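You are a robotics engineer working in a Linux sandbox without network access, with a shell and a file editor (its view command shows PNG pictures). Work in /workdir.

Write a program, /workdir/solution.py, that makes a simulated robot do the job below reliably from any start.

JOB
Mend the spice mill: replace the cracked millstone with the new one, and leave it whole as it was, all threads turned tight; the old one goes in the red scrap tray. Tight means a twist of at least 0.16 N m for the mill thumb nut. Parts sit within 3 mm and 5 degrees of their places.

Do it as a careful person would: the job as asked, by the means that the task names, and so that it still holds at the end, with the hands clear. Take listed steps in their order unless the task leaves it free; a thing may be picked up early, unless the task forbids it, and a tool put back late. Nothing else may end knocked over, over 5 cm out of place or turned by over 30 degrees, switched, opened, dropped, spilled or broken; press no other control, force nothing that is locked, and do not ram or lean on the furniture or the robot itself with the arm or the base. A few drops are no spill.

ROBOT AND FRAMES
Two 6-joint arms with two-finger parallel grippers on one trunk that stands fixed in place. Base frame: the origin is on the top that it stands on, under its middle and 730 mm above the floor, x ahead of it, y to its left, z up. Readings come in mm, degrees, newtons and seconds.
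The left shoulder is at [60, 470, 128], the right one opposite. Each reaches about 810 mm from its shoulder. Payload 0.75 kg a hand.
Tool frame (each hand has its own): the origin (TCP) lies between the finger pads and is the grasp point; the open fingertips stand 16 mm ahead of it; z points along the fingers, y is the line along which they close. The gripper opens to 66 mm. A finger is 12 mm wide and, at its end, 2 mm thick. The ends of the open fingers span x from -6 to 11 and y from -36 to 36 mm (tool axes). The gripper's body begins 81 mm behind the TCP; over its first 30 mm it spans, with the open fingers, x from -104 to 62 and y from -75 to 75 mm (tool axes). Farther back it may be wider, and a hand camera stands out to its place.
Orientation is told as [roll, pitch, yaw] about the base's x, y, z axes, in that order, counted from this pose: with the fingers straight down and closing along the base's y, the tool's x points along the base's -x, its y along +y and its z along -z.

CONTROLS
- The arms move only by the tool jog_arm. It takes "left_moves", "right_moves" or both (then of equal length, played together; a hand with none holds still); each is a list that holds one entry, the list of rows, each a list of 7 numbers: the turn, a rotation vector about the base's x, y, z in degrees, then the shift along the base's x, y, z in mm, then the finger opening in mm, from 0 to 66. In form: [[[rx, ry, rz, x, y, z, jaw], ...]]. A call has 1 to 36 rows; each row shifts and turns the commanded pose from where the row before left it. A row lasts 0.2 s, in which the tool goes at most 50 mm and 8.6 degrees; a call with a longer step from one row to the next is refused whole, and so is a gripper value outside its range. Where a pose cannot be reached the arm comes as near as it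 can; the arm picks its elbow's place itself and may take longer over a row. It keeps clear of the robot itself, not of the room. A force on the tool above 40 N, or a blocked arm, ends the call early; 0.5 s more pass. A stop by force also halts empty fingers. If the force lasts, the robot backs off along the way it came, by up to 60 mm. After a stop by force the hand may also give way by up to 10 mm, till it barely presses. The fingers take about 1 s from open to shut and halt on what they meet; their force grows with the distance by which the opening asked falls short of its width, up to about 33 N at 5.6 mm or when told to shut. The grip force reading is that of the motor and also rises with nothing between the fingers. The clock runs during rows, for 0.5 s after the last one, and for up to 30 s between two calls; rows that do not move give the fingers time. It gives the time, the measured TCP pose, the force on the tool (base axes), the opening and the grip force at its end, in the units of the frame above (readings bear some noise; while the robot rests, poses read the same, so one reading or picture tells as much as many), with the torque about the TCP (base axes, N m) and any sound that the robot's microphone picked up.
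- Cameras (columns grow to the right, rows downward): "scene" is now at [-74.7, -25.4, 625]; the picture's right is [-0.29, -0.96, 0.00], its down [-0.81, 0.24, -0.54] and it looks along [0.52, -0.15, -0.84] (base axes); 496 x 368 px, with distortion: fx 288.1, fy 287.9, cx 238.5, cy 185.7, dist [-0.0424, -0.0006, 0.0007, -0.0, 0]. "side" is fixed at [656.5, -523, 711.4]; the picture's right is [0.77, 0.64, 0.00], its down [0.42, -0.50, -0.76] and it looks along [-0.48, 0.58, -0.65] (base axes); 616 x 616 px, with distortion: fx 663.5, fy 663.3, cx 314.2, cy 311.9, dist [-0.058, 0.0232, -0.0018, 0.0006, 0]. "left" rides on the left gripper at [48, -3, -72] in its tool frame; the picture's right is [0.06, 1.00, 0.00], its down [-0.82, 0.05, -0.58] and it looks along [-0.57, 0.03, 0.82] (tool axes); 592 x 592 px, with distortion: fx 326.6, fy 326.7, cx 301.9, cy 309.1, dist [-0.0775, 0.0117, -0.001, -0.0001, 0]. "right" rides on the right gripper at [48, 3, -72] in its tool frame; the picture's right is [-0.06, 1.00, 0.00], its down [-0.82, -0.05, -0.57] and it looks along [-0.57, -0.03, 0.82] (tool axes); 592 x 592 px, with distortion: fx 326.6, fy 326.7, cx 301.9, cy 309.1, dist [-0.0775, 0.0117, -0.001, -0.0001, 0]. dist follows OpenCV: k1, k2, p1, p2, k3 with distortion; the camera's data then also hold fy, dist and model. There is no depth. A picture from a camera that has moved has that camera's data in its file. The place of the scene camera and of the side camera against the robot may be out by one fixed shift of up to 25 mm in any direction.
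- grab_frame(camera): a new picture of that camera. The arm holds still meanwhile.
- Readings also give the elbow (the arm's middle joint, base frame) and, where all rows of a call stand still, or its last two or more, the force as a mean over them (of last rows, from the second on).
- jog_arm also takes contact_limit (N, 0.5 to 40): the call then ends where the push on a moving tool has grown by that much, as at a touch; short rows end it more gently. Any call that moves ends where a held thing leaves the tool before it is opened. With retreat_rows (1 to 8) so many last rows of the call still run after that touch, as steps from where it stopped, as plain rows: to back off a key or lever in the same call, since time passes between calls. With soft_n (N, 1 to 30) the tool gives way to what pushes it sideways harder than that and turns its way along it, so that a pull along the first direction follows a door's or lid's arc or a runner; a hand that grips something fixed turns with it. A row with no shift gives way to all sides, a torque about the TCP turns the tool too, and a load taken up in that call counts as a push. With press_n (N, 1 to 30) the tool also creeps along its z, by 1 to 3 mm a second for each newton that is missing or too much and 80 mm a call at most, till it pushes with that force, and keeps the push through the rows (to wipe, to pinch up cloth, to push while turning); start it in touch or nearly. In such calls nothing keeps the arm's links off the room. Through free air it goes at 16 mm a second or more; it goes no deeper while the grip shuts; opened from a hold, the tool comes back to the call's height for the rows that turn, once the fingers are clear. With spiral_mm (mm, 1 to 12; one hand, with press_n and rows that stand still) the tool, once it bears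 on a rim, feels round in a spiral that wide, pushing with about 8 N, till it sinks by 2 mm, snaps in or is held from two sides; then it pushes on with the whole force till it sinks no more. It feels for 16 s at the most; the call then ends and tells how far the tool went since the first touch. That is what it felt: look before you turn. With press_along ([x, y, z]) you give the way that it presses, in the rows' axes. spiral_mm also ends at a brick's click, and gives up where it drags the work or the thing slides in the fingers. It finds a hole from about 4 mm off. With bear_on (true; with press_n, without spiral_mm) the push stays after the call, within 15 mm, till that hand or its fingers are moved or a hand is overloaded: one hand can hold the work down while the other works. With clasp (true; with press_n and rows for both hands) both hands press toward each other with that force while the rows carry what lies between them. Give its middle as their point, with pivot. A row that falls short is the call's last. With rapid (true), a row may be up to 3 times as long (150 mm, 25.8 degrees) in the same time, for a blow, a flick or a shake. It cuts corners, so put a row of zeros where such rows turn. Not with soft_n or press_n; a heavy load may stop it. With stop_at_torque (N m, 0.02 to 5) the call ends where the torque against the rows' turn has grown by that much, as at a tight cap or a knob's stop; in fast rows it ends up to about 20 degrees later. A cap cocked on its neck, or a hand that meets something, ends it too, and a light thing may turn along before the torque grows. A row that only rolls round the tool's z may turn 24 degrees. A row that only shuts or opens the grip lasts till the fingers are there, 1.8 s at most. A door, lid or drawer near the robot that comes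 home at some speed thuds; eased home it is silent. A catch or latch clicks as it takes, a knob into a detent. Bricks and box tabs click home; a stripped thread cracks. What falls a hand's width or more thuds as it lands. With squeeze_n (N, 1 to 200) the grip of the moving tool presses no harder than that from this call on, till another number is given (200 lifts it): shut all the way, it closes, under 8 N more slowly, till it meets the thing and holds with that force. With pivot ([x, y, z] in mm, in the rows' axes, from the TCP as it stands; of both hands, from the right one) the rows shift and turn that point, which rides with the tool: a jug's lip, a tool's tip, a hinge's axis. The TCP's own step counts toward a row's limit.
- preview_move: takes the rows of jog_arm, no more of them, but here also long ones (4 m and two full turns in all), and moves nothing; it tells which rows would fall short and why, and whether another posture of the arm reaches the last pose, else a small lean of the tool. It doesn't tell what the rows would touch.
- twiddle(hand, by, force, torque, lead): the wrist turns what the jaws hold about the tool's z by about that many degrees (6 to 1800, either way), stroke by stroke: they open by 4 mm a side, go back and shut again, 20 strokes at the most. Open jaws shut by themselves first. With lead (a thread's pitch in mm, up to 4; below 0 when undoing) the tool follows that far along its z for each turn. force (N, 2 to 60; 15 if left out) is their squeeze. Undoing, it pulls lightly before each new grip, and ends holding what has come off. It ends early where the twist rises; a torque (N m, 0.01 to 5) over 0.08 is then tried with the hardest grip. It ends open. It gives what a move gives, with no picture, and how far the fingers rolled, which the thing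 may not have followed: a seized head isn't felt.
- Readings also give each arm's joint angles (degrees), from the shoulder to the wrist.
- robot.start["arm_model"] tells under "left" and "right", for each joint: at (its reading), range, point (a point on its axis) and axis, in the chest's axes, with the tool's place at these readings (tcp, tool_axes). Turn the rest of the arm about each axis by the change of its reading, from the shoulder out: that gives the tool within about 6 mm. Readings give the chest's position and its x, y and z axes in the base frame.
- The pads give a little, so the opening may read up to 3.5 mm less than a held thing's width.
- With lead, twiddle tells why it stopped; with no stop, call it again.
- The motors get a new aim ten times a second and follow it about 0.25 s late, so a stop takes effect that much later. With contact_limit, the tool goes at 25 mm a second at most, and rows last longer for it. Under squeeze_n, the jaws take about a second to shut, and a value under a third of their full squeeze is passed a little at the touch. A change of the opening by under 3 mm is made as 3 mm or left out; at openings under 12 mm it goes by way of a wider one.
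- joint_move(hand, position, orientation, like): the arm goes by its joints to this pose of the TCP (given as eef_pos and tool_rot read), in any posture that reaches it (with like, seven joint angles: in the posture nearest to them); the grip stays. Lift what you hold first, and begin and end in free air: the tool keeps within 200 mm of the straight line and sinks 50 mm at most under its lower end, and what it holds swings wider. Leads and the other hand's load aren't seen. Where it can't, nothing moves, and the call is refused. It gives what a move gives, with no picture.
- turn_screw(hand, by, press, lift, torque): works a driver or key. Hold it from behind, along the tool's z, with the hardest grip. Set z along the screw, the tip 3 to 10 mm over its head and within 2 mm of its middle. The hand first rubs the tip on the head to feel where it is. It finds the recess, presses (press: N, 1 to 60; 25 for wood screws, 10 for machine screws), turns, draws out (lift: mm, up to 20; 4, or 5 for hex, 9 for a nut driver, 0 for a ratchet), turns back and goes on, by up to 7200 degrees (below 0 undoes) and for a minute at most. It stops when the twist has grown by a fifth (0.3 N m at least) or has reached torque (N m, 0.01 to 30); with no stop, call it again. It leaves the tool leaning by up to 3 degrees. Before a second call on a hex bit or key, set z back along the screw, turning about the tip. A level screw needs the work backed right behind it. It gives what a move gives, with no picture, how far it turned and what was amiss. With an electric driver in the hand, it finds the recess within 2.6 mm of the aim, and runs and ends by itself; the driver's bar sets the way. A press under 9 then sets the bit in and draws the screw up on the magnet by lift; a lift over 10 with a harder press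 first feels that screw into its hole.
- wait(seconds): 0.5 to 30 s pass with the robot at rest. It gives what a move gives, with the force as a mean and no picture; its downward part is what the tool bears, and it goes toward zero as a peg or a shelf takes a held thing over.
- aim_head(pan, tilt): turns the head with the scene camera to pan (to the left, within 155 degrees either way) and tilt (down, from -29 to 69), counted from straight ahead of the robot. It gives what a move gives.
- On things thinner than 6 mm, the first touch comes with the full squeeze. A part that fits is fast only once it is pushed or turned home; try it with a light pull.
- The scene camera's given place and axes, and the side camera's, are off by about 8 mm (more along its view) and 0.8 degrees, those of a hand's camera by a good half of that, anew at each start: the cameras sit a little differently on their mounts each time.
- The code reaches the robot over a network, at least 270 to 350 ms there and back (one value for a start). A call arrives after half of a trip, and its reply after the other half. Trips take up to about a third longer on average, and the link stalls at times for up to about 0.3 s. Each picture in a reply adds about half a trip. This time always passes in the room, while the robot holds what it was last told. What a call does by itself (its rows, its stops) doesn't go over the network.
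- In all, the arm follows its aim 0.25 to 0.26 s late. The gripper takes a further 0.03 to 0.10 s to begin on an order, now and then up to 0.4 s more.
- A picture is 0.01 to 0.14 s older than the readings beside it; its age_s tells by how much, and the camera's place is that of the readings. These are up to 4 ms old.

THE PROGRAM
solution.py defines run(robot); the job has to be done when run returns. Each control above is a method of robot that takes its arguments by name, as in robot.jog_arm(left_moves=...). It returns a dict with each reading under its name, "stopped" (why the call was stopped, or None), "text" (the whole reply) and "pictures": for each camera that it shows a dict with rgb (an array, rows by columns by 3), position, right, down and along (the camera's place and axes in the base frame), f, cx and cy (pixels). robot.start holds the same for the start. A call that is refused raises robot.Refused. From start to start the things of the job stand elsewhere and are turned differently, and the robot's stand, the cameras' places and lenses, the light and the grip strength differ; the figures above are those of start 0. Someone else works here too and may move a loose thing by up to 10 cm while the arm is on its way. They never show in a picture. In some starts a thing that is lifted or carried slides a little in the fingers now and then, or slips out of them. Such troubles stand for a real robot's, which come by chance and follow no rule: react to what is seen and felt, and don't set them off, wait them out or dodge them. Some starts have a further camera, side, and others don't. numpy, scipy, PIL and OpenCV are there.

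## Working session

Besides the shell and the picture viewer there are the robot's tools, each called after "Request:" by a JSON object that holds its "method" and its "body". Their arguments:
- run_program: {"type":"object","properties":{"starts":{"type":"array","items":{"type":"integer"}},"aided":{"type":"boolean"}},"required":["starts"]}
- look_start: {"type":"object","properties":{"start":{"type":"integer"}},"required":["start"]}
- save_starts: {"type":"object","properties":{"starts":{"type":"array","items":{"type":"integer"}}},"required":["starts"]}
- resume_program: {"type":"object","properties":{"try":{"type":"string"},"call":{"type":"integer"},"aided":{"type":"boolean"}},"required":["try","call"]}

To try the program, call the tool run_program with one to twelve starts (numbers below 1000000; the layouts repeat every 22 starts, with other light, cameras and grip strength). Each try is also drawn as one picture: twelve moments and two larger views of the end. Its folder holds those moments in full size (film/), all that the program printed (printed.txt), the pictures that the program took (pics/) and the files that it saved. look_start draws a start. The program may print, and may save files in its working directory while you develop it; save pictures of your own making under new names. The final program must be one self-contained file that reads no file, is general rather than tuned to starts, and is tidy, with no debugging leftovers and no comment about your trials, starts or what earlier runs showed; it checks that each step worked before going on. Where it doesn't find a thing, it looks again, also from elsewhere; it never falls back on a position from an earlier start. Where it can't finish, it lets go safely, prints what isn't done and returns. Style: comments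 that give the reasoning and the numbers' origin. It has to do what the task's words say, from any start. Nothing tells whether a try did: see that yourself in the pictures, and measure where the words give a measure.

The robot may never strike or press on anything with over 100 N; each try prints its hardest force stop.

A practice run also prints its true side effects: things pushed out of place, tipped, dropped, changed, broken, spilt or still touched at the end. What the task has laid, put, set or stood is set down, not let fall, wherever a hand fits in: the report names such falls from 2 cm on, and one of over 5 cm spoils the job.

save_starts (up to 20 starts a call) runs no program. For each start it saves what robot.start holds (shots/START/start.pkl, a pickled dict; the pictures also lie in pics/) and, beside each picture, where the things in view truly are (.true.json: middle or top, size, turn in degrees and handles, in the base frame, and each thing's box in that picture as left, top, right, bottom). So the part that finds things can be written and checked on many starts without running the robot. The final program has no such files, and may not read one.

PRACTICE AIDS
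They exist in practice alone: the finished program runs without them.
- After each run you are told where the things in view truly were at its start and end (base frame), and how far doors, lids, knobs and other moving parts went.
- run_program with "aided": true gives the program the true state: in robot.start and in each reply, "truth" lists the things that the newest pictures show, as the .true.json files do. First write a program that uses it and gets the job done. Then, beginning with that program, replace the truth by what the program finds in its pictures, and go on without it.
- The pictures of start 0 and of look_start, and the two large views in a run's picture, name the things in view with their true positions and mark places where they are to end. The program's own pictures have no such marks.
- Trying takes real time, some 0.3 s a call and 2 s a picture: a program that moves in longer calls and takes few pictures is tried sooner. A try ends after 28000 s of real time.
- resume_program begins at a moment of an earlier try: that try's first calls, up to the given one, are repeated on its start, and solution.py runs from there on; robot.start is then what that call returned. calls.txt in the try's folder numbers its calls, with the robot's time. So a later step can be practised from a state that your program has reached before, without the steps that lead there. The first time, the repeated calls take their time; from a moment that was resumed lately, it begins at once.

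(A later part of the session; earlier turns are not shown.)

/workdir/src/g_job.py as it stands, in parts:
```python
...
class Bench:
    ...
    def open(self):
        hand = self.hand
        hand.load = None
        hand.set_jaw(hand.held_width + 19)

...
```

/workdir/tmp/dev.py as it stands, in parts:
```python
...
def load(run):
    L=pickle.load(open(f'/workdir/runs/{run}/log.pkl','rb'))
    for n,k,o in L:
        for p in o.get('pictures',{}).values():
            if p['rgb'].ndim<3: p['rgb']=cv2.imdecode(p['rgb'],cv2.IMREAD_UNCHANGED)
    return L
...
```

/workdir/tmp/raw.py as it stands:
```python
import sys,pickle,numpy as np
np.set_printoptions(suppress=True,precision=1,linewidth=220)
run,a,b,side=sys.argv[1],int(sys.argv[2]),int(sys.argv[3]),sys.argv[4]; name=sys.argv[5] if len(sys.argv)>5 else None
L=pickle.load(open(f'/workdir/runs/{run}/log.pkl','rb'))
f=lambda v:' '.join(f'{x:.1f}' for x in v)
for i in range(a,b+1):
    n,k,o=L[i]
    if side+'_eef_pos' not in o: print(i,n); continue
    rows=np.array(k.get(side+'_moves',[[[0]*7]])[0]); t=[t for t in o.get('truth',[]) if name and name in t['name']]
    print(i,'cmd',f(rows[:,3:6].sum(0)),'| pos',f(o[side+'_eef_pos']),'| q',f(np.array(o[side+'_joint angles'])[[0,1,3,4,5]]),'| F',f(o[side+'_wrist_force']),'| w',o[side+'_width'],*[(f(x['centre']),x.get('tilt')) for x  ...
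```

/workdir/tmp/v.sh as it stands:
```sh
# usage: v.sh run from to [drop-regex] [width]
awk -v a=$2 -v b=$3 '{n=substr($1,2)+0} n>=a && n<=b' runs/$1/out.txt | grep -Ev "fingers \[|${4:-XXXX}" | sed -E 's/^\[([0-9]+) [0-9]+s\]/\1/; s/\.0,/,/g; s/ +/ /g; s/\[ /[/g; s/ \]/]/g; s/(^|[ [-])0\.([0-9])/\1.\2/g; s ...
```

```bash
cd /workdir && sh tmp/v.sh 024_start2 88 200 "rise|approach" 200 | head -90
```

```text
88 load nut [.2 1 -.6 .8 -.2 .3] .97 71 [.2 -.1 22.2] [-1.1 .4] T[151,32,180,-84,1] 1
92 DROP nut 149.71
92 TROUBLE let go on purpose
100 anyhow nut [(72, 161, -2, 3, np.float64(0.95), np.float64(0.72)), (73, 161, 0, 18, np.float64(1.0), np.float64(0.78)), (73, 161, 0, 18, np.float64(1.0), np.float64(0.77)), (72, 161, 0, 7, np.float
102 anyhow nut [(72, 161, -1, 1, np.float64(0.97), np.float64(0.8)), (72, 161, -1, 1, np.float64(0.97), np.float64(0.8)), (72, 161, -2, 1, np.float64(0.97), np.float64(0.81)), (72, 161, -2, 2, np.floa
102 handy nut .71 0 True 14.32
105 spot left [30 195 0] 60.95 1227.31
105 easiest (np.float64(2.095538661499721), (260, np.float64(5.0)))
105 PICK UP nut [-87 3 130.4 -1.7 41.7 14.2]
112 part nut [72.4 161.3 -1.4] [-.1 .3 .2 -.1 .1 0] .99 73 T[80,163,8,123,0]
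120 close nut [.1 .3 -1.1 -.2 .3 -.3] 28.3 32.8
125 load nut [.1 -1.1 -.5 -1.1 -.5 -.2] .89 72 [1.4 .5 19.9] [-3.9 -1.5] T[81,163,23,124,0] 1
125 easiest (np.float64(4.409850889940192), array([[1 , -.2, 0 , 5.1],
133 load nut [-.3 1 .9 1.2 1.6 -.5] .89 72 [2.3 0 18.9] [-5.1 .1] T[12,208,48,133,0] 1
133 LAY nut 1.9 .41 [-102.6 -9.1 134.8 2.4 48 -11.2]
134 lower 11.92 [-.8 -.4 1.2 -.1 .3 0] [0 0 1] -.31
135 lower 7.0 [-.4 -.3 .2 -.1 .3 0] [0 -1 1] .16
136 lower 5.5 [-.5 0 .7 -.2 .3 0] [0 0 1] -.53
137 lower 4.0 [.5 .6 -1.5 .2 -.2 .2] [-1 1 0] 1.38
138 lower 2.5 [.3 0 -.2 0 -.2 0] [0 0 1] .84
139 lower 1.0 [0 -.2 .3 .1 -.2 0] [0 0 0] .44
140 lower -.5 [-.1 -.8 .5 .1 -.2 0] [1 -1 1] .09
141 lower -2.0 [-.3 -1 .5 0 -.1 0] [0 0 1] -.15
142 lower -3.5 [-.2 -.2 .1 .1 -.1 -.1] [-1 -1 1] -.0
143 lower -5.0 [-.3 -.1 .5 0 -.1 -.1] [0 0 0] -.46
144 lower -6.5 [.8 .5 -.5 -.4 -.2 .1] [0 0 1] .28
145 lower -8.0 [.6 -.2 .1 -.6 -.1 .1] [0 -1 1] -.11
146 lower -9.5 [-.5 1.2 0 -.3 .2 -.5] [0 0 1] -.12
147 lower -11.0 [-.4 .4 .5 -.4 .2 .1] [0 0 1] -.7
148 lower -12.5 [-.1 1 -.9 0 .1 .1] [1 0 0] .49
149 lower -14.0 [-.3 .8 -1.4 .2 .1 0] [0 1 0] 1.43
149 TROUBLE the nut did not touch down
150 load nut [0 .4 .4 .6 -.1 -.3] .96 72 [2.7 0 18.5] [-5.6 0] T[13,207,14,135,2] 1
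155 spot left [-85 295 0] 60.95 1583.82
155 easiest (np.float64(2.053702986529814), array([[.6, .8, 0 , -109.9],
163 load nut [-.6 -.3 -2.2 -.2 1.4 0] .94 71 [2.3 -.1 20.8] [-4.3 .5] T[-102,306,45,75,0] 1
163 LAY nut .66 .89 [-134.8 -15.1 141.2 -.4 47.5 17.8]
164 lower 8.83 [-.1 .8 -.1 0 .4 .4] [-1 1 0] .53
165 lower 7.0 [-.2 .3 -.3 -.1 .2 .4] [1 0 1] .71
166 lower 5.5 [-.4 -.6 .7 -.3 .1 0] [0 0 1] -.19
167 lower 4.0 [0 .1 .4 -.4 .1 -.1] [0 0 2] -.29
168 lower 2.5 [.8 .7 -1.2 .1 -.3 0] [1 1 1] 1.15
169 lower 1.0 [.8 .8 .2 .1 -.3 -.1] [0 1 1] .35
170 lower -.5 [0 -.1 -.4 .1 -.3 0] [1 0 1] .84
171 lower -2.0 [-.9 -.5 .5 -.1 -.3 .1] [0 0 1] .13
172 lower -3.5 [-.3 -.6 .1 -.2 0 -.1] [0 0 1] .28
173 lower -5.0 [-.3 -.7 -.3 -.1 .1 0] [0 0 1] .6
174 lower -6.5 [.2 -.1 -.4 -.1 .2 0] [0 0 1] .82
175 lower -8.0 [-.1 -.5 0 -.1 .2 0] [0 -1 1] .57
176 lower -9.5 [-.2 -.6 .2 -.1 .1 0] [0 -1 1] .42
177 lower -11.0 [.1 -.3 .3 -.1 .2 0] [0 1 2] .22
178 lower -12.5 [.8 1.7 -2.2 .6 -.2 0] [1 1 -1] 2.66
179 lower -14.0 [.8 1.8 -.9 .6 -.2 0] [-1 0 -1] 2.52
179 TROUBLE the nut did not touch down
180 load nut [-.2 .1 -.1 .6 .5 0] .96 71 [2.2 -.3 20.8] [-4.2 1.3] T[-101,307,15,75,2] 1
185 spot left [70 145 0] 59.92 1115.14
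185 easiest (np.float64(3.2539911161459685), array([[1 , -.2, 0 , 44.9],
193 load nut [.3 -.1 -4.1 .2 -1.2 -.6] .9 71 [2.4 .1 24.9] [-4.4 .1] T[54,156,44,136,0] 1
193 LAY nut 1.56 .69 [-92.7 -1.3 125.8 1.5 48.8 -1.4]
194 lower 7.0 [.6 .3 0 .1 -.1 -.2] [0 0 1] .49
195 lower 5.5 [.5 .6 -.8 0 -.1 -.1] [-1 0 1] 1.27
196 lower 4.0 [.1 .4 .2 0 .2 .2] [-1 0 0] .65
197 lower 2.5 [0 -.1 -.1 0 .2 .2] [-1 -1 1] .82
198 lower 1.0 [-.1 .4 .2 0 .1 .2] [0 0 1] .53
199 lower -.5 [.3 0 -1.1 .1 .1 .2] [0 0 1] 1.79
200 lower -2.0 [.5 0 -.4 .1 .1 -.3] [0 0 1] 1.65
```

```bash
cd /workdir && sed -i 's#| sed -E .s/^\\\[#| sed -E '"'"'s/np\\.float64\\(([^)]*)\\)/\\1/g; s/([0-9]\\.[0-9][0-9])[0-9]+/\\1/g; s/^\\[#' tmp/v.sh && sh tmp/v.sh 024_start0 281 749 "rise|approach|lower|again|^\[[0-9]+ [0-9]+s\]  mill" 210 | grep -v "^ " | head -120
```

```text
281 DROP mill crank 65.58
281 TROUBLE let go on purpose
290 part crank [175.7 -80.2 137.8] [-.5 -.3 -2.5 -1.3 6.6 93.2] .48 168 T[101,-128,12,115,90]
290 part crank [175.9 -83 145.1] [-.3 -3.1 -5.9 1.5 -8.3 -162] .42 111 T[101,-128,12,115,90]
293 anyhow mill crank [(91, -127, -3, 91, .91, .7), (219, -34, 73, 0, 1, .45), (204, -27, 3, 18, 1, .47), (219, -36, 105, 91, .84, .42)] T[101,-128,12,115,90]
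295 anyhow mill crank [(91, -127, -3, 90, .86, .64), (91, -127, -3, 90, .88, .64), (91, -127, -5, 91, .87, .64), (80, -132, -6, 90, .51, .38)] T[101,-128,12,115,90]
295 handy mill crank 90.47 0 True 77.56
298 spot right [-20 -165 0] 67.95 1083.88
298 easiest (117.69, (180, -15.0))
298 PICK UP mill crank [92.9 13.2 117.4 -19.7 45.2 -99.4]
306 part crank [99.5 -163 14.6] [.2 -1.1 4.7 -1.1 2.3 .2] .77 112 T[101,-128,12,115,90]
319 close mill crank [.5 -1.2 -2 -.4 0 -.1] 18.8 32.9
324 load crank [.2 0 -.7 -.4 -3.5 0] .8 61 [-20.3 66.1 1.2] [55.4 0] T[101,-128,27,115,90] 1
324 easiest (46.78, array([[.9, 0 , -.5, -38.4],
332 load crank [-.8 -1.5 -14.2 -5.9 -11.7 1.4] .66 61 [-22.4 65.9 15.3] [55.2 -1.4] T[-22,-170,30,-31,90] 10
332 LAY mill crank 89.87 90.46 [94.3 6.8 122.4 6.9 65.5 28.1]
342 opened [-2.3 .8 1 .2 .2 .4] T[-23,-168,12,-33,90]
349 anyhow mill crank [(-16, -167, -2, 90, .87, .64), (-111, -35, 4, 45, .68, .47), (-107, -89, 7, 86, .55, .36), (-113, -35, 3, 46, .58, .39)] T[-23,-168,12,-33,90]
351 anyhow mill crank [(-15, -166, -3, 90, .81, .65), (-15, -166, -3, 90, .82, .65), (-15, -167, -3, 90, .81, .64), (-11, -156, -5, 90, .57, .42)] T[-23,-168,12,-33,90]
351 handy mill crank 89.71 0 True 16.34
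354 spot right [235 -245 0] 66.98 1133.52
354 easiest (23.08, (0, -35.0))
354 PICK UP mill crank [124.6 -2 149 -64.2 35.8 -58.8]
361 part crank [-37.9 -136.1 11] [.9 -.6 -.5 .8 .8 .4] .82 170 T[-23,-168,12,-33,90]
376 close mill crank [2.1 -1.8 .5 .2 -.1 0] 18.8 33.1
381 load crank [-.5 -.5 1.1 0 .5 .9] .8 128 [25.4 -65.9 19.8] [-46.6 .9] T[-20,-170,25,-32,90] 1
381 easiest (16.28, array([[1 , .1, 0 , 209.2],
390 load crank [.1 -.2 -.6 0 -.4 -.8] .71 131 [25.7 -65.9 20.3] [-46.6 .5] T[237,-253,35,-4,4] 2
390 LAY mill crank 4.54 4.1 [60.4 28.8 99.5 -24.9 99.4 155.5]
400 opened [-1.1 -.1 .2 0 .4 .2] T[238,-250,19,-3,0]
408 anyhow mill crank [(241, -244, 0, 1, .95, .74), (241, -244, 0, 2, .93, .66), (239, -244, -11, 7, .53, .36), (166, -133, 2, 90, .71, .35)] T[238,-250,19,-3,0]
410 anyhow mill crank [(241, -244, 1, 1, .98, .76), (241, -244, 1, 1, .98, .76), (241, -244, 1, 1, .98, .69), (241, -244, 1, 1, .98, .69)] T[238,-250,19,-3,0]
410 handy mill crank .85 0 True 0
410 DONE mill crank T[238,-250,19,-3,0]
413 spot right [-10 -165 0] 59.98 1057.0
413 TAKE OFF mill hopper 0
419 part hopper [176.4 -79.7 91.9] [.2 .2 -.1 .6 -.2 .1] .96 189 T[176,-84,110,108,0]
425 close mill hopper [.2 -.7 -.4 -.3 .1 -.2] 56.8 12.2
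437 load hopper [-.3 0 .3 .4 -.1 .5] .87 218 [1.3 .2 36.3] [.9 0] T[176,-85,191,108,0] 1
441 DROP mill hopper 170.08
441 TROUBLE let go on purpose
449 anyhow mill hopper [(-57, -244, 0, 179, .77, .63), (-52, -244, -2, 30, .56, .37), (-53, -243, -10, 27, .55, .39), (-57, -243, -15, 52, .52, .35)] T[-60,-243,18,134,180]
452 anyhow mill hopper [(-57, -245, -1, 179, .76, .6), (-57, -245, -1, 179, .74, .6), (-57, -245, -1, 179, .76, .61), (-53, -251, -8, 10, .56, .34)] T[-60,-243,18,134,180]
452 handy mill hopper 179.31 0 True 0
455 spot right [-10 -165 0] 59.98 1056.97
455 easiest (121.11, (120, -40.0))
455 PICK UP mill hopper [118.3 23.7 110.3 -1.1 86 -1.3]
462 part hopper [-57.7 -243.9 35.8] [-.9 .4 -.1 .2 .2 .6] .74 187 T[-60,-243,18,134,180]
472 close mill hopper [0 0 -.3 -.1 -.1 -.1] 57.1 13.1
477 load hopper [-.2 -.2 -.5 -.4 -.6 -12.1] .68 174 [18.5 .1 -8.8] [-36.4 .3] T[-60,-244,32,134,180] 15
477 easiest (53.40, array([[.4, -.3, .9, -22.3],
485 load hopper [0 .3 0 10.4 -6.1 -.2] .7 167 [18.6 .1 -8.9] [-36.5 .2] T[-7,-164,48,61,90] 6
485 LAY mill hopper 90.6 90.04 [117.4 28 99.9 -27.2 98.9 153]
497 opened [1.1 -.2 -1.1 0 .2 -.4] T[-41,-137,22,117,16]
505 anyhow mill hopper [(-44, -144, 0, 0, .96, .87), (-43, -145, 1, 9, .67, .55), (-43, -145, 4, 1, .96, .85), (-43, -146, 2, 9, .67, .54)] T[-44,-142,18,117,0]
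507 anyhow mill hopper [(-43, -143, -1, 0, .98, .84), (-43, -143, -1, 0, .99, .84), (-43, -143, -1, 0, .98, .84), (-45, -138, 6, 176, .58, .43)] T[-44,-142,18,117,0]
507 handy mill hopper .37 0 True 0
507 DONE mill hopper T[-44,-142,18,117,0]
510 spot right [-105 -235 0] 71.94 1193.6
510 TAKE OFF mill hood 0
517 part hood [176.6 -80.2 34] [.1 -.1 .2 .1 .1 0] .92 227 T[176,-85,68,108,0]
523 close mill hood [-.1 -.3 -.3 0 .2 0] 45.5 32.9
540 load hood [-.1 .3 .4 .6 -.2 -.8] .94 264 [1.3 0 72.3] [.7 .1] T[177,-85,206,108,1] 1
544 DROP mill hood 163.45
544 TROUBLE let go on purpose
552 anyhow mill hood [(55, -101, -1, 0, .87, .77), (55, -101, -1, 0, .86, .77), (55, -105, -19, 177, .63, .47), (58, -92, -3, 31, .51, .39)] T[56,-104,34,121,0]
556 anyhow mill hood [(56, -101, 0, 0, .92, .78), (56, -101, 0, 0, .91, .78), (56, -101, -1, 0, .91, .78), (60, -93, -1, 23, .41, .31)] T[56,-104,34,121,0]
556 handy mill hood .05 0 True 28.44
559 spot right [-105 -235 0] 71.94 1193.75
559 easiest (2.76, (160, .0))
559 PICK UP mill hood [90.9 9 109.3 -.1 61.6 -69.1]
566 part hood [55.8 -101.4 .4] [-.3 -.5 1 0 .2 -.1] .91 301 T[56,-104,34,121,0]
580 close mill hood [-.1 -.2 -.1 .3 0 -.1] 45.5 32.6
585 load hood [-.2 -.2 -.4 -.1 .1 1.6] .95 266 [1.8 .6 73.3] [.2 -.4] T[56,-104,48,121,0] 1
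585 easiest (1.14, array([[.8, .6, 0 , -99.2],
593 load hood [0 0 -.1 0 -.2 -.9] .96 265 [1.8 .5 73.4] [.1 -.3] T[-100,-237,51,81,0] 1
593 LAY mill hood .49 .21 [124.2 -7.5 126.5 -2.7 63.3 3]
604 opened [.9 .3 0 0 -.2 .2] T[-101,-236,34,82,0]
610 anyhow mill hood [(-100, -238, -1, 0, .93, .85), (-99, -238, 0, 0, .93, .85), (-99, -238, 0, 0, .91, .82), (-99, -238, 1, 0, .92, .85)] T[-101,-236,34,82,0]
612 anyhow mill hood [(-99, -238, -1, 0, .93, .82), (-99, -238, -1, 0, .93, .82), (-99, -238, -1, 0, .93, .83), (-102, -231, 3, 15, .38, .29)] T[-101,-236,34,82,0]
612 handy mill hood .34 0 True 0
612 DONE mill hood T[-101,-236,34,82,0]
615 spot right [45 -150 0] 50.0 1228.13
615 TAKE OFF drive sleeve 0
621 part sleeve [176.1 -79.8 85.1] [-.3 -.8 .1 -.8 .5 11.7] .88 176 T[176,-83,118,-179,0]
630 close drive sleeve [0 .2 -2.8 -.1 -.4 .1] 18.8 33.4
642 load sleeve [.5 1.4 -.3 1.1 -.7 -.2] .89 184 [.7 .4 52.5] [.8 -.2] T[176,-84,205,-179,1] 1
646 DROP drive sleeve 137.68
646 TROUBLE let go on purpose
654 anyhow drive sleeve [(63, -83, -6, 88, .8, .62), (63, -83, -6, 88, .78, .61), (144, -63, 2, 1, .9, .65), (144, -63, 3, 1, .89, .58)] T[62,-86,10,127,91]
658 anyhow drive sleeve [(142, -76, 2, 1, .73, .5), (144, -73, 1, 20, .81, .58), (148, -53, 2, 45, .88, .5), (149, -50, 3, 45, 1, .62)] T[62,-86,10,127,91]
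658 handy drive sleeve 19.92 0 True 44.18
661 spot right [230 -310 0] 58.94 1230.97
661 easiest (44.56, (0, 40.0))
661 PICK UP drive sleeve [97.6 19.4 107.8 -43.9 66.7 120.7]
668 part sleeve [139.6 -71.1 7] [-4.5 -7.1 1.3 2.8 -.8 -2.2] .23 170 T[62,-86,10,127,91]
668 TROUBLE the drive sleeve has moved
678 part sleeve [172.4 -72 80] [-3.6 7.4 -5 0 .1 54.3] .5 131 T[62,-86,10,127,91]
678 part sleeve [177.9 -82.2 157] [1.8 -2.8 3 .2 -3 33.7] .18 187 T[62,-86,10,127,91]
678 part sleeve [172.3 -75.9 76.7] [-3.8 3.5 -16.3 -1 1.1 20.7] .48 121 T[62,-86,10,127,91]
680 anyhow drive sleeve [(208, -46, -3, 0, .96, .59), (208, -47, -2, 0, .83, .53), (179, -72, 37, 15, .66, .45), (174, -78, 60, 8, .68, .46)] T[62,-86,10,127,91]
683 strays [array([-89.1, -222.6, 0]), array([60.9, -87.6, 0]), array([185.9, -182.6, 0]), array([255.9, -257.6, 0])]
686 anyhow drive sleeve [(64, -85, -4, 89, .75, .56), (-22, 22, 29, 91, .63, .46), (-1, -14, 70, 91, .55, .44), (19, -68, 104, 92, .61, .42)] T[62,-86,10,127,91]
690 anyhow drive sleeve [(64, -80, -8, 88, .8, .58), (64, -80, -8, 88, .81, .58), (63, -79, -10, 87, .56, .41), (49, -76, 6, 23, .5, .34)] T[62,-86,10,127,91]
690 handy drive sleeve 88.22 1 False 78.9
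693 spot right [230 -310 0] 58.94 1230.64
693 easiest (101.50, (180, 5.0))
693 PICK UP drive sleeve [92 21.5 102.8 -3.5 59.6 144.5]
700 part sleeve [82.5 -110.2 9.2] [-1.2 -6.6 5 -1.9 -2.5 -1.8] .87 189 T[62,-86,10,127,91]
707 close drive sleeve [.9 .3 .3 0 0 -.3] 19.1 32.5
712 load sleeve [-.1 -.4 .4 0 .5 -.6] .88 188 [-41.9 -.1 13.7] [57.2 .4] T[63,-88,24,122,91] 1
712 easiest (46.18, array([[0 , .5, -.9, 263.4],
720 load sleeve [-.1 .2 0 -.3 -.1 .1] .81 188 [-41.9 0 13.7] [57.1 .3] T[229,-320,28,-152,91] 1
720 LAY drive sleeve 90.98 90.91 [42.9 -15.3 146.2 -4.1 46.3 12.6]
730 opened [-.2 0 -.7 -.1 .1 .6] T[229,-319,10,-151,91]
737 anyhow drive sleeve [(233, -309, 1, 92, .67, .48), (234, -315, 4, 94, .63, .42), (239, -245, -3, 92, .52, .33), (210, -255, 1, 23, .63, .48)] T[229,-319,10,-151,91]
739 anyhow drive sleeve [(236, -313, -1, 92, .87, .67), (236, -313, -1, 92, .87, .67), (235, -316, -3, 86, .54, .38), (220, -323, -9, 6, .51, .32)] T[229,-319,10,-151,91]
739 handy drive sleeve 91.75 0 False 84.3
742 spot right [45 -150 0] 50.0 1228.05
742 easiest (34.34, (0, -30.0))
```

```bash
cd /workdir && tail -22 runs/024_start0/out.txt | head -8 | cut -c1-200; python3 tmp/raw.py 024_start0 742 749 right; python3 - <<'E'
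import pickle
L=pickle.load(open('runs/024_start0/log.pkl','rb'))
for n,k,o in L[-3:]: print(n,o['text'][:700]);print()
E
```

```text
  File "solution.py", line 2020, in slipping
    if part not in armed or length((goal-hand.at)[:2,3])<100: return go(hand,goal,pace)
                                                                     ~~^^^^^^^^^^^^^^^^
  File "solution.py", line 763, in go
    self.reset_aim()
    ~~~~~~~~~~~~~~^^
  File "solution.py", line 724, in reset_aim
    self.note(self.robot.joint_move(hand=self.side, position=self.reply[self.side + '_eef_pos'],
742 grab_frame
743 cmd -178.3 128.2 -202.8 | pos 203.9 -350.4 119.7 | q 59.5 -47.9 152.9 -22.6 55.9 | F 0.5 1.1 0.6 | w 39.9
744 cmd -12.0 9.4 -13.8 | pos 192.4 -341.9 104.2 | q 64.8 -49.3 157.0 -24.7 51.6 | F 1.4 2.1 1.7 | w 39.9
745 cmd -0.2 0.1 -16.8 | pos 190.8 -341.6 89.2 | q 65.1 -47.9 159.6 -25.9 47.8 | F 0.0 -1.2 1.2 | w 39.9
746 cmd 11.0 1.2 -32.2 | pos 192.7 -341.7 86.5 | q 64.4 -47.2 159.9 -26.2 46.6 | F -0.6 0.4 2.3 | w 39.9
747 cmd 0.0 0.0 0.0 | pos 192.5 -341.9 85.8 | q 64.4 -47.2 160.0 -26.2 46.6 | F 0.2 0.9 0.9 | w 39.9
748 cmd 11.3 2.2 -28.7 | pos 192.4 -342.1 85.6 | q 64.4 -47.2 160.1 -26.2 46.6 | F 0.9 0.0 0.0 | w 39.9
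jog_arm clock: 1666.8
left_eef_pos: [397.3, 469.8, 293.7]
left_tool_rot: [0.0, 0.7, 0.0]
left_wrist_force: [0.0, 0.9, -0.3]
left_wrist_torque: [0.03, 0.02, -0.02]
left_width: 66.0
left_grip_force: 0.0
left_joint angles: [0.0, -2.5, 0.0, 80.3, 0.0, 102.9, 0.0]
left_elbow: [107.0, 470.0, 430.0]
right_eef_pos: [192.7, -341.7, 86.5]
right_tool_rot: [4.2, 29.6, -147.3]
right_wrist_force: [-0.6, 0.4, 2.3]
right_wrist_torque: [-0.05, 0.0, -0.03]
right_width: 39.9
right_grip_force: 0.1
right_joint angles: [64.4, -47.2, 0.0, 159.9, -26.2, 46.6, -132.6]
right_elbow: [-18.0, -632.1, 375.0]
right hand out of reach, approached as far as the arm can: row 2 (row 2: the arm would meet the robot's body; short by 9.0

joint_move clock: 1667.8
left_eef_pos: [397.3, 469.8, 293.7]
left_tool_rot: [0.0, 0.7, 0.0]
left_wrist_force: [-0.1, 0.3, 0.5]
left_wrist_torque: [0.01, 0.01, -0.01]
left_width: 66.0
left_grip_force: 0.0
left_joint angles: [0.0, -2.5, 0.0, 80.3, 0.0, 102.9, 0.0]
left_elbow: [107.0, 470.0, 430.0]
right_eef_pos: [192.5, -341.9, 85.8]
right_tool_rot: [4.2, 29.5, -147.3]
right_wrist_force: [0.2, 0.9, 0.9]
right_wrist_torque: [0.02, -0.04, 0.04]
right_width: 39.9
right_grip_force: 0.1
right_joint angles: [64.4, -47.2, 0.0, 160.0, -26.2, 46.6, -132.6]
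right_elbow: [-18.0, -632.1, 375.0]
chest position: [-0.2, 0.0, 127.8]
chest axes: [[1.0, 0.0, 0.0], [0.0, 1.0, 0.0], [0.0, 0.0, 1.0]]
head pan, tilt: [0.1, 68

jog_arm clock: 1669.0
left_eef_pos: [397.3, 469.8, 293.7]
left_tool_rot: [0.0, 0.7, 0.0]
left_wrist_force: [-0.8, 0.7, 0.6]
left_wrist_torque: [-0.01, -0.03, -0.01]
left_width: 66.0
left_grip_force: 0.0
left_joint angles: [0.0, -2.5, 0.0, 80.3, 0.0, 102.9, 0.0]
left_elbow: [107.0, 470.0, 430.0]
right_eef_pos: [192.4, -342.1, 85.6]
right_tool_rot: [4.2, 29.5, -147.3]
right_wrist_force: [0.9, 0.0, 0.0]
right_wrist_torque: [0.02, -0.02, 0.02]
right_width: 39.9
right_grip_force: 0.0
right_joint angles: [64.4, -47.2, 0.0, 160.1, -26.2, 46.6, -132.6]
right_elbow: [-18.0, -632.1, 375.0]
right hand out of reach, approached as far as the arm can: row 2 (row 2: the arm would meet the robot's body; short by 8.
Traceback (most recent call last):
  File "/workdir/tmp/raw.py", line 7, in <module>
    n,k,o=L[i]
          ~^^^
IndexError: list index out of range
```

```bash
cd /workdir && sh tmp/v.sh 024_start1 92 330 "rise|approach|lower|again|^\[[0-9]+ [0-9]+s\]  mill" 170 | grep -v "^ " | head -60
```

```text
92 DROP nut 163.15
92 TROUBLE let go on purpose
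100 anyhow nut [(227, 192, -2, 179, .95, .74), (227, 191, -4, 3, .9, .61), (227, 192, -1, 2, .9, .57), (226, 192, 0, 6, .9, .57)] T[219,183,8,-29,180]
102 anyhow nut [(228, 190, -4, 179, .87, .62), (227, 190, -4, 179, .87, .61), (227, 190, -7, 1, .67, .46), (227, 190, -7, 1, .7, .46)] T[219,183,8,-29,180]
102 handy nut 178.75 0 True 6.57
105 spot left [45 160 0] 72.91 1002.73
105 easiest (125.72, (40, -35.0))
105 PICK UP nut [-37.6 15 124.5 -41.9 57.1 -49]
112 part nut [225.9 190.7 12.2] [-1.7 1 1.2 1.1 0 -.4] .89 82 T[219,183,8,-29,180]
121 close nut [.8 .7 2.3 -.1 .3 .7] 28.8 33.4
126 load nut [-.3 .1 .4 -2 .4 .1] .77 79 [6.7 0 6.7] [-32.3 .7] T[216,184,21,-29,180] 1
126 easiest (63.81, array([[-.1, .1, 1 , 33.1],
134 load nut [.5 .1 -.2 -.1 -.4 -.1] .82 79 [6.6 -.1 7.2] [-32.7 .6] T[29,153,42,-89,95] 1
134 LAY nut 95.67 95.46 [-119.9 18.3 116.6 38 79.7 -142.7]
151 opened [-.3 .1 -.4 0 .1 0] T[28,150,15,-91,90]
159 anyhow nut [(38, 153, -1, 91, .94, .72), (38, 154, 2, 89, .8, .58), (96, 72, 4, 91, .81, .51), (98, 72, 2, 1, .7, .37)] T[28,150,15,-91,90]
161 anyhow nut [(38, 153, -1, 91, .92, .62), (38, 153, -2, 92, .93, .63), (38, 153, -1, 92, .9, .62), (40, 153, -2, 179, .53, .29)] T[28,150,15,-91,90]
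161 handy nut 91.55 0 True 56.83
164 spot left [250 195 0] 65.91 980.21
164 easiest (57.36, (180, 15.0))
164 PICK UP nut [-84.2 7 125.1 -19.3 50.9 107.9]
172 part nut [29 153.7 13.7] [-1.2 .8 .2 0 -1.2 -.5] .9 83 T[28,150,15,-91,90]
180 close nut [-.8 .2 -.3 .1 .2 .2] 28.8 32.4
185 load nut [.1 -.1 .5 0 .2 .4] .86 78 [-6.5 .1 12.4] [55.4 -.2] T[28,151,29,-91,90] 1
185 easiest (45.92, array([[0 , -.9, -.5, 250.2],
193 load nut [-.2 .3 .5 -.7 -.4 -.2] .91 78 [-6.3 0 11.8] [55.6 0] T[238,183,43,29,90] 1
193 LAY nut 90.3 91.0 [-55.6 -2.5 130.3 -6.3 37.9 4.5]
211 opened [-.4 .5 -.3 .2 .1 0] T[238,182,15,29,90]
217 anyhow nut [(240, 188, -3, 90, .85, .64), (240, 188, -3, 90, .88, .62), (240, 188, -1, 177, .65, .45), (239, 189, -2, 46, .57, .41)] T[232,179,15,29,90]
219 anyhow nut [(239, 188, -1, 91, .91, .7), (239, 188, -1, 91, .91, .68), (239, 188, -2, 91, .89, .68), (245, 182, -6, 178, .56, .39)] T[232,179,15,29,90]
219 handy nut 91.01 0 False 29.0
222 spot left [45 160 0] 72.91 1002.73
222 easiest (42.09, (180, 25.0))
222 PICK UP nut [-56.8 -2.2 140.8 -4.3 16.6 6.7]
229 part nut [244.3 179.6 12.8] [.3 -.9 -.8 .2 .1 -.3] .87 76 T[232,179,15,29,90]
237 close nut [0 -.4 -.6 -.1 0 .1] 28.8 33.2
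242 load nut [0 .1 .9 .3 .2 .2] .85 73 [-6.9 0 13.4] [52.1 -.1] T[232,179,30,29,90] 1
242 easiest (46.46, array([[0 , -1 , 0 , 40.7],
250 load nut [.1 .3 .2 -.2 0 .4] .92 73 [-6.7 .2 13.1] [52.2 -.6] T[31,154,42,-1,90] 1
250 LAY nut 90.39 90.54 [-95 -10.5 142.4 1.5 23.9 -11.1]
267 opened [.2 1.2 -.9 .4 0 .2] T[29,153,15,-2,90]
275 anyhow nut [(39, 156, -3, 90, .93, .71), (39, 156, -3, 90, .94, .69), (39, 156, -3, 90, .91, .69), (41, 153, 0, 1, .51, .35)] T[29,153,15,-2,90]
277 anyhow nut [(38, 156, -1, 91, .95, .73), (38, 156, -1, 91, .93, .73), (38, 156, -1, 91, .95, .71), (37, 154, 0, 177, .56, .38)] T[29,153,15,-2,90]
277 handy nut 90.9 0 False 8.31
280 spot left [250 195 0] 67.95 980.21
280 easiest (42.27, (180, 25.0))
280 PICK UP nut [-95.3 -5.7 144.8 7.3 16.1 -11.3]
287 part nut [38.2 147.9 13.5] [.1 -1 -.6 .4 0 .6] .92 74 T[29,153,15,-2,90]
295 close nut [-.2 -1.8 1 -.5 -.1 0] 28.6 33.0
300 load nut [.1 -.4 1 -.3 .1 .3] .89 72 [-5.3 .1 14.4] [52.1 -.3] T[29,153,29,-1,90] 1
300 easiest (46.28, array([[0 , -.9, -.5, 250.2],
308 load nut [0 .1 .1 -.1 0 -.1] .88 73 [-5.3 0 14.3] [52.1 -.2] T[238,183,43,28,90] 1
308 LAY nut 90.3 90.36 [-54.8 -6.6 138 -10.1 24.4 8.8]
326 opened [-.9 1.2 -1 .4 .2 -.4] T[239,183,15,29,90]
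```

```bash
cd /workdir && sh tmp/v.sh 024_start1 2189 2367 "rise|approach|lower|again|^\[[0-9]+ [0-9]+s\]  mill|opened|close" 150 | grep -v "^ " | head -50; echo ......; sh tmp/v.sh 024_start1 2612 2875 "rise|approach|lower|again|^\[[0-9]+ [0-9]+s\]  mill|opened|close" 150 | grep -v "^ " | head -70
```

```text
2189 DROP mill crank 64.85
2189 TROUBLE let go on purpose
2197 part crank [161.9 71.7 139.7] [2.5 -1 -.6 -11.5 -5.7 84.1] .52 110 T[295,-24,12,51,90]
2197 part crank [162.7 73.7 145.2] [3.2 .9 -5.8 -3.7 2.4 -78.4] .49 110 T[295,-24,12,51,90]
2200 anyhow mill crank [(160, 73, 70, 89, .84, .44), (303, 43, -3, 48, .66, .42), (134, 118, 32, 91, .57, .38), (174, 105, 102, 90, .55, .41)] T[295,-
2203 anyhow mill crank [(181, 71, 64, 2, .63, .41), (168, 65, 63, 46, .54, .38), (169, 67, 68, 49, .5, .36), (182, 63, 63, 3, .41, .27)] T[295,-24,12,
2203 handy mill crank 2.49 0 True 41.68
2206 spot left [250 195 0] 67.95 979.72
2206 easiest (25.71, (300, -5.0))
2206 PICK UP mill crank [-73.5 25.1 79.7 -1.2 80.1 -13.2]
2212 part crank [184.6 108.2 66] [4 5.4 -.1 -2.6 2.7 -1] .38 172 T[295,-24,12,51,90]
2212 TROUBLE the mill crank has moved
2222 part crank [155.1 77 142.4] [-4.4 4 2.1 3.8 -1.1 -86.4] .46 169 T[295,-24,12,51,90]
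2222 part crank [156.2 72.2 148.4] [-3.2 -.8 -2.6 -1.4 -6.4 -103.5] .45 170 T[295,-24,12,51,90]
2224 anyhow mill crank [(143, 51, 108, 86, .62, .44), (137, -11, 109, 92, .71, .43), (139, 53, 105, 1, .56, .36), (162, 0, 1, 90, .87, .4)] T[295,-24,
2226 anyhow mill crank [(132, 54, 4, 43, 1, .44), (128, 43, 110, 90, .36, .26), (126, 60, 104, 22, .43, .3), (140, 61, 101, 3, .37, .25)] T[295,-24,12
2228 anyhow mill crank [(147, 39, 0, 46, 1, .5), (128, 38, 102, 92, .56, .38), (129, 39, 103, 92, .56, .38), (131, 53, 108, 97, .5, .32)] T[295,-24,12
2230 anyhow mill crank [(128, 52, 100, 91, .49, .33), (129, 58, 112, 91, .42, .3), (151, 66, 98, 4, .48, .29), (129, 57, 100, 86, .48, .32)] T[295,-24
2233 strays [array([40.6, 156.6, 0]), array([280.6, -33.4, 0]), array([325.6, 6.6, 0])]
2236 anyhow mill crank [(307, -7, -2, 90, .85, .64), (307, -7, -3, 90, .86, .64), (369, -81, -3, 48, .61, .45), (392, -123, -3, 88, .49, .35)] T[295,-
2240 anyhow mill crank [(307, -6, -2, 90, .85, .62), (307, -6, -2, 90, .87, .63), (300, 3, 3, 91, .52, .36), (302, -7, -2, 6, .55, .35)] T[295,-24,12,
2240 handy mill crank 89.53 1 False 29.98
2242 spot left [250 195 0] 67.95 979.57
2242 easiest (94.41, (180, 5.0))
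2242 PICK UP mill crank [-58.6 46.8 57 -1.8 80.9 159.6]
2249 part crank [273.4 -27.6 11.5] [-1.1 -.7 0 -1.3 2.2 .3] .85 149 T[295,-24,12,51,90]
2268 load crank [.9 -1.1 1.3 1.4 -1.4 .4] .77 64 [-21.3 66.1 5.2] [57.1 -.4] T[295,-23,21,51,90] 1
2268 easiest (49.81, array([[-.9, 0 , .5, 270],
2276 load crank [-.1 -.4 -1.7 1.7 -1.4 .1] .88 65 [-21.5 66.2 7] [56.9 -.5] T[243,184,39,149,90] 1
2276 LAY mill crank 90.31 88.06 [-54.6 .1 127.7 -10.2 50.6 67.9]
2301 anyhow mill crank [(246, 192, -3, 89, .82, .59), (379, 144, 12, 37, .67, .47), (371, 132, 5, 42, .53, .4), (368, 118, 4, 88, .59, .34)] T[244,184
2305 anyhow mill crank [(246, 191, -2, 90, .81, .62), (245, 191, -2, 98, .75, .56), (246, 191, -2, 90, .81, .62), (243, 178, -6, 89, .44, .29)] T[244,
2305 handy mill crank 89.92 0 True 20.95
2308 spot left [-15 215 0] 66.98 1157.91
2308 easiest (24.95, (0, -35.0))
2308 PICK UP mill crank [-33.3 6.3 137 -51.2 47.4 -54]
2314 part crank [269.8 159.3 10.8] [-.7 -1.7 .2 -1.7 -2 .6] .81 170 T[244,184,12,149,90]
2333 load crank [2 .6 .5 .8 .5 .1] .74 111 [24.6 -67 20.1] [-46.7 -.3] T[244,184,27,150,90] 1
2333 easiest (16.47, array([[-.4, -.9, .1, -7.1],
2341 load crank [-3.2 -1.9 1.8 -.2 -1.9 -3] .85 113 [25.6 -65.6 16] [-45.8 .6] T[-31,209,47,113,4] 1
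2341 LAY mill crank 4.61 3.24 [-127 20.6 110.7 12.9 96.3 -164]
2365 anyhow mill crank [(-22, 211, -1, 1, .96, .71), (-27, 212, -14, 2, .58, .4), (19, 169, -10, 4, .61, .39), (-20, 215, -7, 46, .55, .38)] T[-31,208
2367 anyhow mill crank [(-21, 211, -1, 1, .91, .72), (-21, 211, -1, 1, .91, .72), (-21, 211, -1, 1, .91, .72), (-23, 218, -16, 26, .51, .37)] T[-31,20
2367 handy mill crank 1.37 0 True 0
2367 DONE mill crank T[-31,208,19,117,0]
......
2612 DROP drive sleeve 289.72
2612 TROUBLE let go on purpose
2620 anyhow drive sleeve [(238, 332, -3, 89, .91, .68), (178, 307, -16, 7, .76, .5), (178, 307, -17, 6, .74, .5), (238, 334, -5, 91, .61, .4)] T[233,3
2623 anyhow drive sleeve [(239, 332, -4, 92, .78, .56), (237, 330, -3, 93, .5, .34), (235, 333, -2, 87, .53, .33), (234, 333, -14, 3, .48, .3)] T[233,
2623 handy drive sleeve 92.36 0 False 92.46
2626 spot left [230 235 0] 48.94 1320.78
2626 easiest (77.72, (180, 30.0))
2626 PICK UP drive sleeve [-26.3 -25.2 166.5 -46.7 15.5 65.9]
2632 TROUBLE the arm does not reach there
2642 anyhow drive sleeve [(239, 333, 0, 91, .72, .52), (176, 307, 7, 18, .65, .4), (234, 328, 0, 92, .56, .34), (234, 333, 3, 92, .53, .36)] T[233,324
2644 anyhow drive sleeve [(239, 332, -4, 92, .75, .53), (233, 338, -8, 3, .48, .29), (233, 332, -1, 87, .55, .35), (234, 332, -2, 87, .51, .33)] T[233
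2644 handy drive sleeve 91.97 1 False 92.38
2647 spot left [225 230 0] 48.94 1313.06
2647 easiest (79.26, (0, -20.0))
2647 PICK UP drive sleeve [-30.9 -22.3 160.4 -15.7 23.6 -148.3]
2654 part sleeve [258.3 307.8 9.4] [-.1 -.2 .3 .2 .3 .3] .83 141 T[233,324,10,-51,91]
2657 TROUBLE the fingers have met something
2668 anyhow drive sleeve [(235, 330, -1, 90, .67, .42), (178, 305, -7, 5, .59, .4), (232, 331, 0, 95, .58, .37), (176, 306, 4, 17, .7, .5)] T[233,324,
2671 anyhow drive sleeve [(171, 315, 21, 20, .6, .4), (176, 311, 12, 21, .67, .38), (172, 315, 21, 20, .65, .42), (183, 317, -2, 91, .33, .2)] T[233,3
2671 handy drive sleeve 20.31 2 True 0
2674 spot left [225 230 0] 48.94 1313.06
2674 easiest (11.36, (180, -20.0))
2674 PICK UP drive sleeve [-54.3 -9 133.6 0 75.5 -.1]
2680 part sleeve [181 304 25.8] [4.4 -3.6 .6 4.1 1.4 -5.6] .49 181 T[233,324,10,-51,91]
2680 TROUBLE the drive sleeve has moved
2689 anyhow drive sleeve [(242, 332, -10, 98, .73, .51), (236, 332, -8, 86, .58, .42), (185, 299, -14, 17, .78, .44), (223, 337, 6, 62, .55, .38)] T[2
2692 anyhow drive sleeve [(239, 331, -4, 92, .78, .56), (237, 332, -6, 86, .53, .35), (233, 332, 0, 88, .54, .36), (234, 333, -18, 3, .48, .28)] T[233
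2692 handy drive sleeve 91.9 3 False 92.39
2695 spot left [225 230 0] 48.94 1313.06
2695 easiest (126.93, (0, -10.0))
2695 PICK UP drive sleeve [-34.6 -17 153.5 -4.5 33.9 -161.8]
2702 part sleeve [258.6 307.9 10.2] [.1 .1 1 .3 .5 .3] .8 135 T[233,324,10,-51,91]
2706 TROUBLE the fingers have met something
2717 anyhow drive sleeve [(161, 290, -16, 16, .8, .55), (235, 330, -2, 90, .67, .43), (235, 335, 4, 90, .57, .38), (233, 331, 0, 94, .5, .34)] T[233,3
2719 anyhow drive sleeve [(239, 331, -4, 92, .74, .53), (240, 330, -8, 95, .56, .43), (237, 335, -17, 4, .51, .3), (238, 332, -8, 85, .58, .39)] T[233
2719 handy drive sleeve 91.77 4 False 92.07
2722 spot left [210 215 0] 48.94 1289.22
2722 easiest (126.71, (180, 30.0))
2722 PICK UP drive sleeve [-26.1 -25.2 166.4 -46.9 15.7 66.3]
2729 part sleeve [258.4 306.5 7.4] [-.1 -1.4 -1.5 .5 1.2 .4] .84 188 T[233,324,10,-51,91]
2731 TROUBLE the fingers have met something
2741 anyhow drive sleeve [(235, 330, -2, 92, .7, .47), (169, 299, 3, 7, .56, .4), (167, 298, 8, 20, .69, .48), (167, 298, 8, 20, .68, .46)] T[233,324,
2743 anyhow drive sleeve [(240, 330, -8, 96, .59, .44), (237, 332, -8, 85, .55, .37), (232, 333, -7, 5, .47, .32), (234, 333, -15, 2, .47, .31)] T[233
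2746 anyhow drive sleeve [(238, 332, -3, 91, .79, .62), (237, 335, -2, 88, .52, .35), (237, 333, -4, 88, .56, .38), (243, 334, -10, 46, .56, .37)] T[2
2746 handy drive sleeve 91.14 5 False 92.18
2749 spot left [210 215 0] 48.94 1289.22
2749 easiest (165.86, (0, -25.0))
2749 PICK UP drive sleeve [-28.9 -24.7 163.8 -26.2 18.9 -137.1]
2753 TROUBLE the arm does not reach there
2764 anyhow drive sleeve [(239, 333, 0, 92, .77, .55), (168, 299, 17, 18, .71, .43), (166, 297, 7, 21, .68, .45), (167, 297, 6, 20, .69, .5)] T[233,32
2766 anyhow drive sleeve [(239, 331, -4, 93, .7, .49), (240, 330, -6, 94, .62, .45), (237, 332, -7, 85, .51, .37), (232, 335, -16, 3, .48, .29)] T[233
2766 handy drive sleeve 92.52 6 False 92.69
2769 spot left [210 215 0] 48.94 1289.22
2769 easiest (170.42, (180, .0))
2769 PICK UP drive sleeve [-37.4 -9.8 145.9 0 44 12.1]
2776 part sleeve [258.5 307.6 9.2] [0 0 .2 .5 .6 .3] .75 189 T[233,324,10,-51,91]
2788 load sleeve [-.2 -.2 -.3 .6 .6 -.3] .77 188 [-42.9 -.2 9.1] [57.3 .2] T[233,325,25,-49,91] 1
2788 easiest (45.57, array([[0 , -.9, -.5, 220.2],
2796 load sleeve [.2 .1 -.1 .3 -.1 .2] .89 188 [-42.9 0 9.2] [57.3 0] T[197,205,40,-48,91] 1
2796 LAY drive sleeve 90.98 90.74 [-60.8 -2.5 129.3 -4.4 53.6 -1.8]
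2821 anyhow drive sleeve [(205, 213, -1, 91, .95, .75), (202, 211, -1, 92, .67, .51), (205, 216, 4, 95, .6, .43), (331, 153, 66, 44, .64, .47)] T[196,
2825 anyhow drive sleeve [(206, 212, -3, 91, .9, .68), (203, 213, -5, 86, .58, .39), (209, 206, 0, 43, .64, .41), (209, 205, -1, 43, .59, .34)] T[196,
2825 handy drive sleeve 91.45 0 False 38.8
2828 spot left [290 320 0] 60.0 1166.86
2828 easiest (47.18, (180, 20.0))
2828 PICK UP drive sleeve [-60.7 -8.2 147.1 -.1 21.1 .2]
2835 part sleeve [220 184.1 9.2] [0 -.4 -.4 .3 .7 .2] .88 189 T[196,205,10,-62,91]
2847 load sleeve [.3 -.3 .1 0 0 .2] .9 187 [-41.6 -.2 24.7] [54.2 .2] T[198,206,25,-66,91] 1
2847 easiest (46.16, array([[0 , -.5, -.9, 313],
2855 load sleeve [.2 0 -.1 -.2 0 .1] .85 187 [-41.7 -.1 24.9] [54.2 .1] T[280,309,41,-44,91] 1
```

```bash
cd /workdir && sh tmp/v.sh 024_start2 641 700 "rise|approach|lower|again|^\[[0-9]+ [0-9]+s\]  mill|opened|close" 170 | grep -v "^ " | head -30; echo ....;  sh tmp/v.sh 024_start2 912 935 "rise|approach|lower|again" 170 | head -20; echo ==== 4; sh tmp/v.sh 024_start4 360 607 "rise|approach|lower|again|^\[[0-9]+ [0-9]+s\]  mill|opened|close" 170 | grep -v "^ " | head -36
```

```text
641 DROP mill hopper 149.08
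641 TROUBLE let go on purpose
649 anyhow mill hopper [(115, -34, -2, 59, .79, .57), (115, -26, -2, 93, .51, .34), (192, -27, 3, 34, .53, .33), (127, -53, -8, 53, .38, .25)] T[-12,-168,25,100,60]
653 anyhow mill hopper [(115, -22, 3, 90, .53, .45), (125, -30, 4, 87, .36, .27), (125, -23, 11, 53, .4, .28), (125, -22, 11, 53, .39, .28)] T[-12,-168,25,100,60]
657 anyhow mill hopper [(114, -26, 2, 92, .66, .52), (120, -27, -4, 88, .61, .49), (129, -15, 3, 51, .46, .34), (127, -15, -1, 55, .47, .32)] T[-12,-168,25,100,60]
657 handy mill hopper 91.95 0 False 65.57
659 spot right [185 -125 0] 57.94 1168.68
659 easiest (142.78, (180, -30.0))
659 PICK UP mill hopper [79.3 12.5 118.2 22.7 21.9 144.2]
666 part hopper [123.3 -45.1 30.9] [6.5 -.1 -.7 .6 .1 -.4] .6 151 T[-12,-168,25,100,60]
666 TROUBLE the mill hopper has moved
676 part hopper [162.3 22 91.8] [7 -3.9 -.2 -1.7 -2.1 -1.1] .41 183 T[-12,-168,25,100,60]
676 part hopper [151.2 25.5 94.3] [-4.1 -.3 -7.7 3.8 -4.1 1.7] .44 194 T[-12,-168,25,100,60]
679 anyhow mill hopper [(113, 56, 78, 52, .58, .5), (172, 44, 68, 92, .71, .46), (136, 46, 38, 178, .64, .39), (157, 41, 67, 49, .68, .43)] T[-12,-168,25,100,60]
683 anyhow mill hopper [(175, 29, 67, 88, .54, .36), (159, 32, 63, 48, .47, .34), (157, 29, 67, 86, .48, .31), (161, 40, 54, 90, .46, .28)] T[-12,-168,25,100,60]
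686 anyhow mill hopper [(158, 31, 61, 179, .58, .35), (153, 47, 74, 90, .46, .29), (160, 30, 67, 45, .43, .32), (159, 40, 65, 56, .39, .28)] T[-12,-168,25,100,60]
689 anyhow mill hopper [(172, 44, 2, 54, 1, .54), (158, 32, 64, 180, .77, .46), (157, 32, 64, 178, .69, .44), (153, 46, 62, 55, .5, .33)] T[-12,-168,25,100,60]
691 strays [array([-36 , 181.1, 0]), array([-11 , -178.9, 0]), array([44 , 156.1, 0])]
691 USE left
696 anyhow mill hopper [(-135, 55, 3, 95, .41, .27), (31, 168, 0, 179, .28, .18), (23, 170, -10, 56, .28, .17), (33, 170, 2, 179, .28, .18)] T[-12,-168,25,100,60]
698 USE right
....
916 TROUBLE the mill hopper did not touch down
916 GAVE UP mill hopper T[249,-279,24,111,4]
918 SHORT [-.8 -1.4 119.1 .5 -1.5 1.1]
920 SHORT [-.5 -1.1 119.5 .8 -1.8 1]
922 SHORT [-.5 -1.1 120.5 1 -2.1 1]
922 TROUBLE the arm does not reach there
927 SHORT [-19 -1.6 41.3 .2 -.2 .1]
929 SHORT [-17.5 -2.1 43.3 .7 -.7 0]
931 SHORT [-17.1 -1.8 45 .9 -1.1 .1]
931 TROUBLE the arm does not reach there
==== 4
360 DROP mill crank 298.88
360 TROUBLE let go on purpose
368 anyhow mill crank [(218, 254, -11, 92, .6, .36), (219, 268, -8, 5, .49, .32), (216, 236, 9, 92, .47, .31), (215, 264, 9, 88, .5, .31)] T[250,266,44,-73,82]
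371 strays [array([246.2, 140.4, 0]), array([246.2, 250.4, 0]), array([276.2, 305.4, 0])]
373 anyhow mill crank [(216, 232, 6, 91, .47, .34), (216, 267, -2, 7, .51, .34), (219, 264, -5, 1, .44, .31), (219, 250, 9, 93, .48, .31)] T[250,266,44,-73,82]
375 anyhow mill crank [(225, 265, -7, 88, .54, .35), (218, 263, -11, 2, .49, .33), (219, 270, -1, 45, .51, .34), (217, 261, 0, 89, .45, .29)] T[250,266,44,-73,82]
377 anyhow mill crank [(144, 40, 2, 90, .77, .37), (193, 49, -1, 2, .57, .29), (355, 127, 0, 47, .53, .36), (158, 65, -1, 1, .72, .4)] T[250,266,44,-73,82]
381 anyhow mill crank [(375, -100, 59, 3, .58, .44), (332, -64, 71, 46, .64, .51), (343, -46, 108, 92, .57, .42), (362, -103, 30, 44, .65, .45)] T[250,266,44,-73,82]
384 anyhow mill crank [(349, -74, 68, 44, .62, .42), (332, -73, 67, 91, .56, .38), (321, -61, 74, 91, .52, .36), (347, -65, 71, 22, .49, .37)] T[250,266,44,-73,82]
384 handy mill crank 53.07 0 False 14.0
387 spot left [355 350 0] 68.94 1349.33
387 easiest (95.21, (0, 40.0))
387 PICK UP mill crank [-71.1 45.8 53 37 61.4 -67.7]
394 part crank [319.9 -57.8 121.8] [1.8 -3 .8 2.1 -2.4 -1.7] .44 99 T[250,266,44,-73,82]
394 TROUBLE the mill crank has moved
405 anyhow mill crank [(427, -146, -4, 50, .77, .55), (400, -141, 8, 17, .63, .48), (417, -159, 10, 91, .63, .44), (384, -161, 3, 2, .59, .43)] T[250,266,44,-73,82]
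409 anyhow mill crank [(437, -159, 11, 39, .63, .45), (420, -153, -2, 51, .48, .34), (421, -173, -4, 92, .65, .41), (415, -170, -5, 87, .38, .28)] T[250,266,44,-73,82]
409 handy mill crank 38.7 1 False 14.0
411 spot left [355 350 0] 68.94 1349.33
411 easiest (inf, None)
411 TROUBLE the hand cannot get at the mill crank
417 USE right
425 state [0 -.2 .2 .8 .2 -2.7 -2.5 2 .1 .4 .3 0 151.5 3.5 64.3]
428 anyhow mill crank [(432, -70, 5, 90, .7, .53), (403, -98, 7, 89, .63, .48), (436, -64, -7, 4, .65, .44), (434, -70, 0, 92, .66, .43)] T[250,266,44,-73,82]
430 anyhow mill crank [(429, -88, 12, 91, .54, .39), (441, -87, 9, 91, .53, .4), (426, -69, -3, 85, .5, .35), (451, -65, -3, 43, .51, .37)] T[250,266,44,-73,82]
432 anyhow mill crank [(424, -82, 8, 90, .47, .32), (432, -66, 4, 91, .39, .28), (449, -70, 15, 12, .47, .36), (456, -86, -12, 43, .5, .32)] T[250,266,44,-73,82]
434 anyhow mill crank [(442, -81, -3, 89, .66, .45), (439, -61, 0, 88, .57, .42), (436, -72, 11, 89, .62, .44), (441, -75, -8, 2, .53, .37)] T[250,266,44,-73,82]
434 handy mill crank 89.41 1 True 32.73
436 spot right [210 -130 0] 68.94 1290.32
436 easiest (50.73, (0, -35.0))
436 PICK UP mill crank [58 34.2 88.8 -42.5 55.4 -80.3]
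442 part crank [461.5 -53.9 12.6] [-6.9 -1.4 2.2 -.9 -1.5 2.8] .22 170 T[250,266,44,-73,82]
442 TROUBLE the mill crank has moved
452 anyhow mill crank [(514, -51, -1, 91, .75, .52), (508, -49, 0, 95, .65, .47), (508, -26, -6, 101, .71, .44), (502, -72, 4, 88, .64, .42)] T[250,266,44,-73,82]
455 anyhow mill crank [(536, -37, -6, 89, .55, .37), (535, -60, -3, 90, .49, .35), (516, -59, 6, 86, .48, .32), (529, -63, 2, 1, .44, .29)] T[250,266,44,-73,82]
457 anyhow mill crank [(528, -59, 5, 90, .5, .36), (529, -59, 7, 91, .59, .41), (521, -63, 13, 87, .52, .37), (530, -64, 0, 91, .43, .33)] T[250,266,44,-73,82]
```

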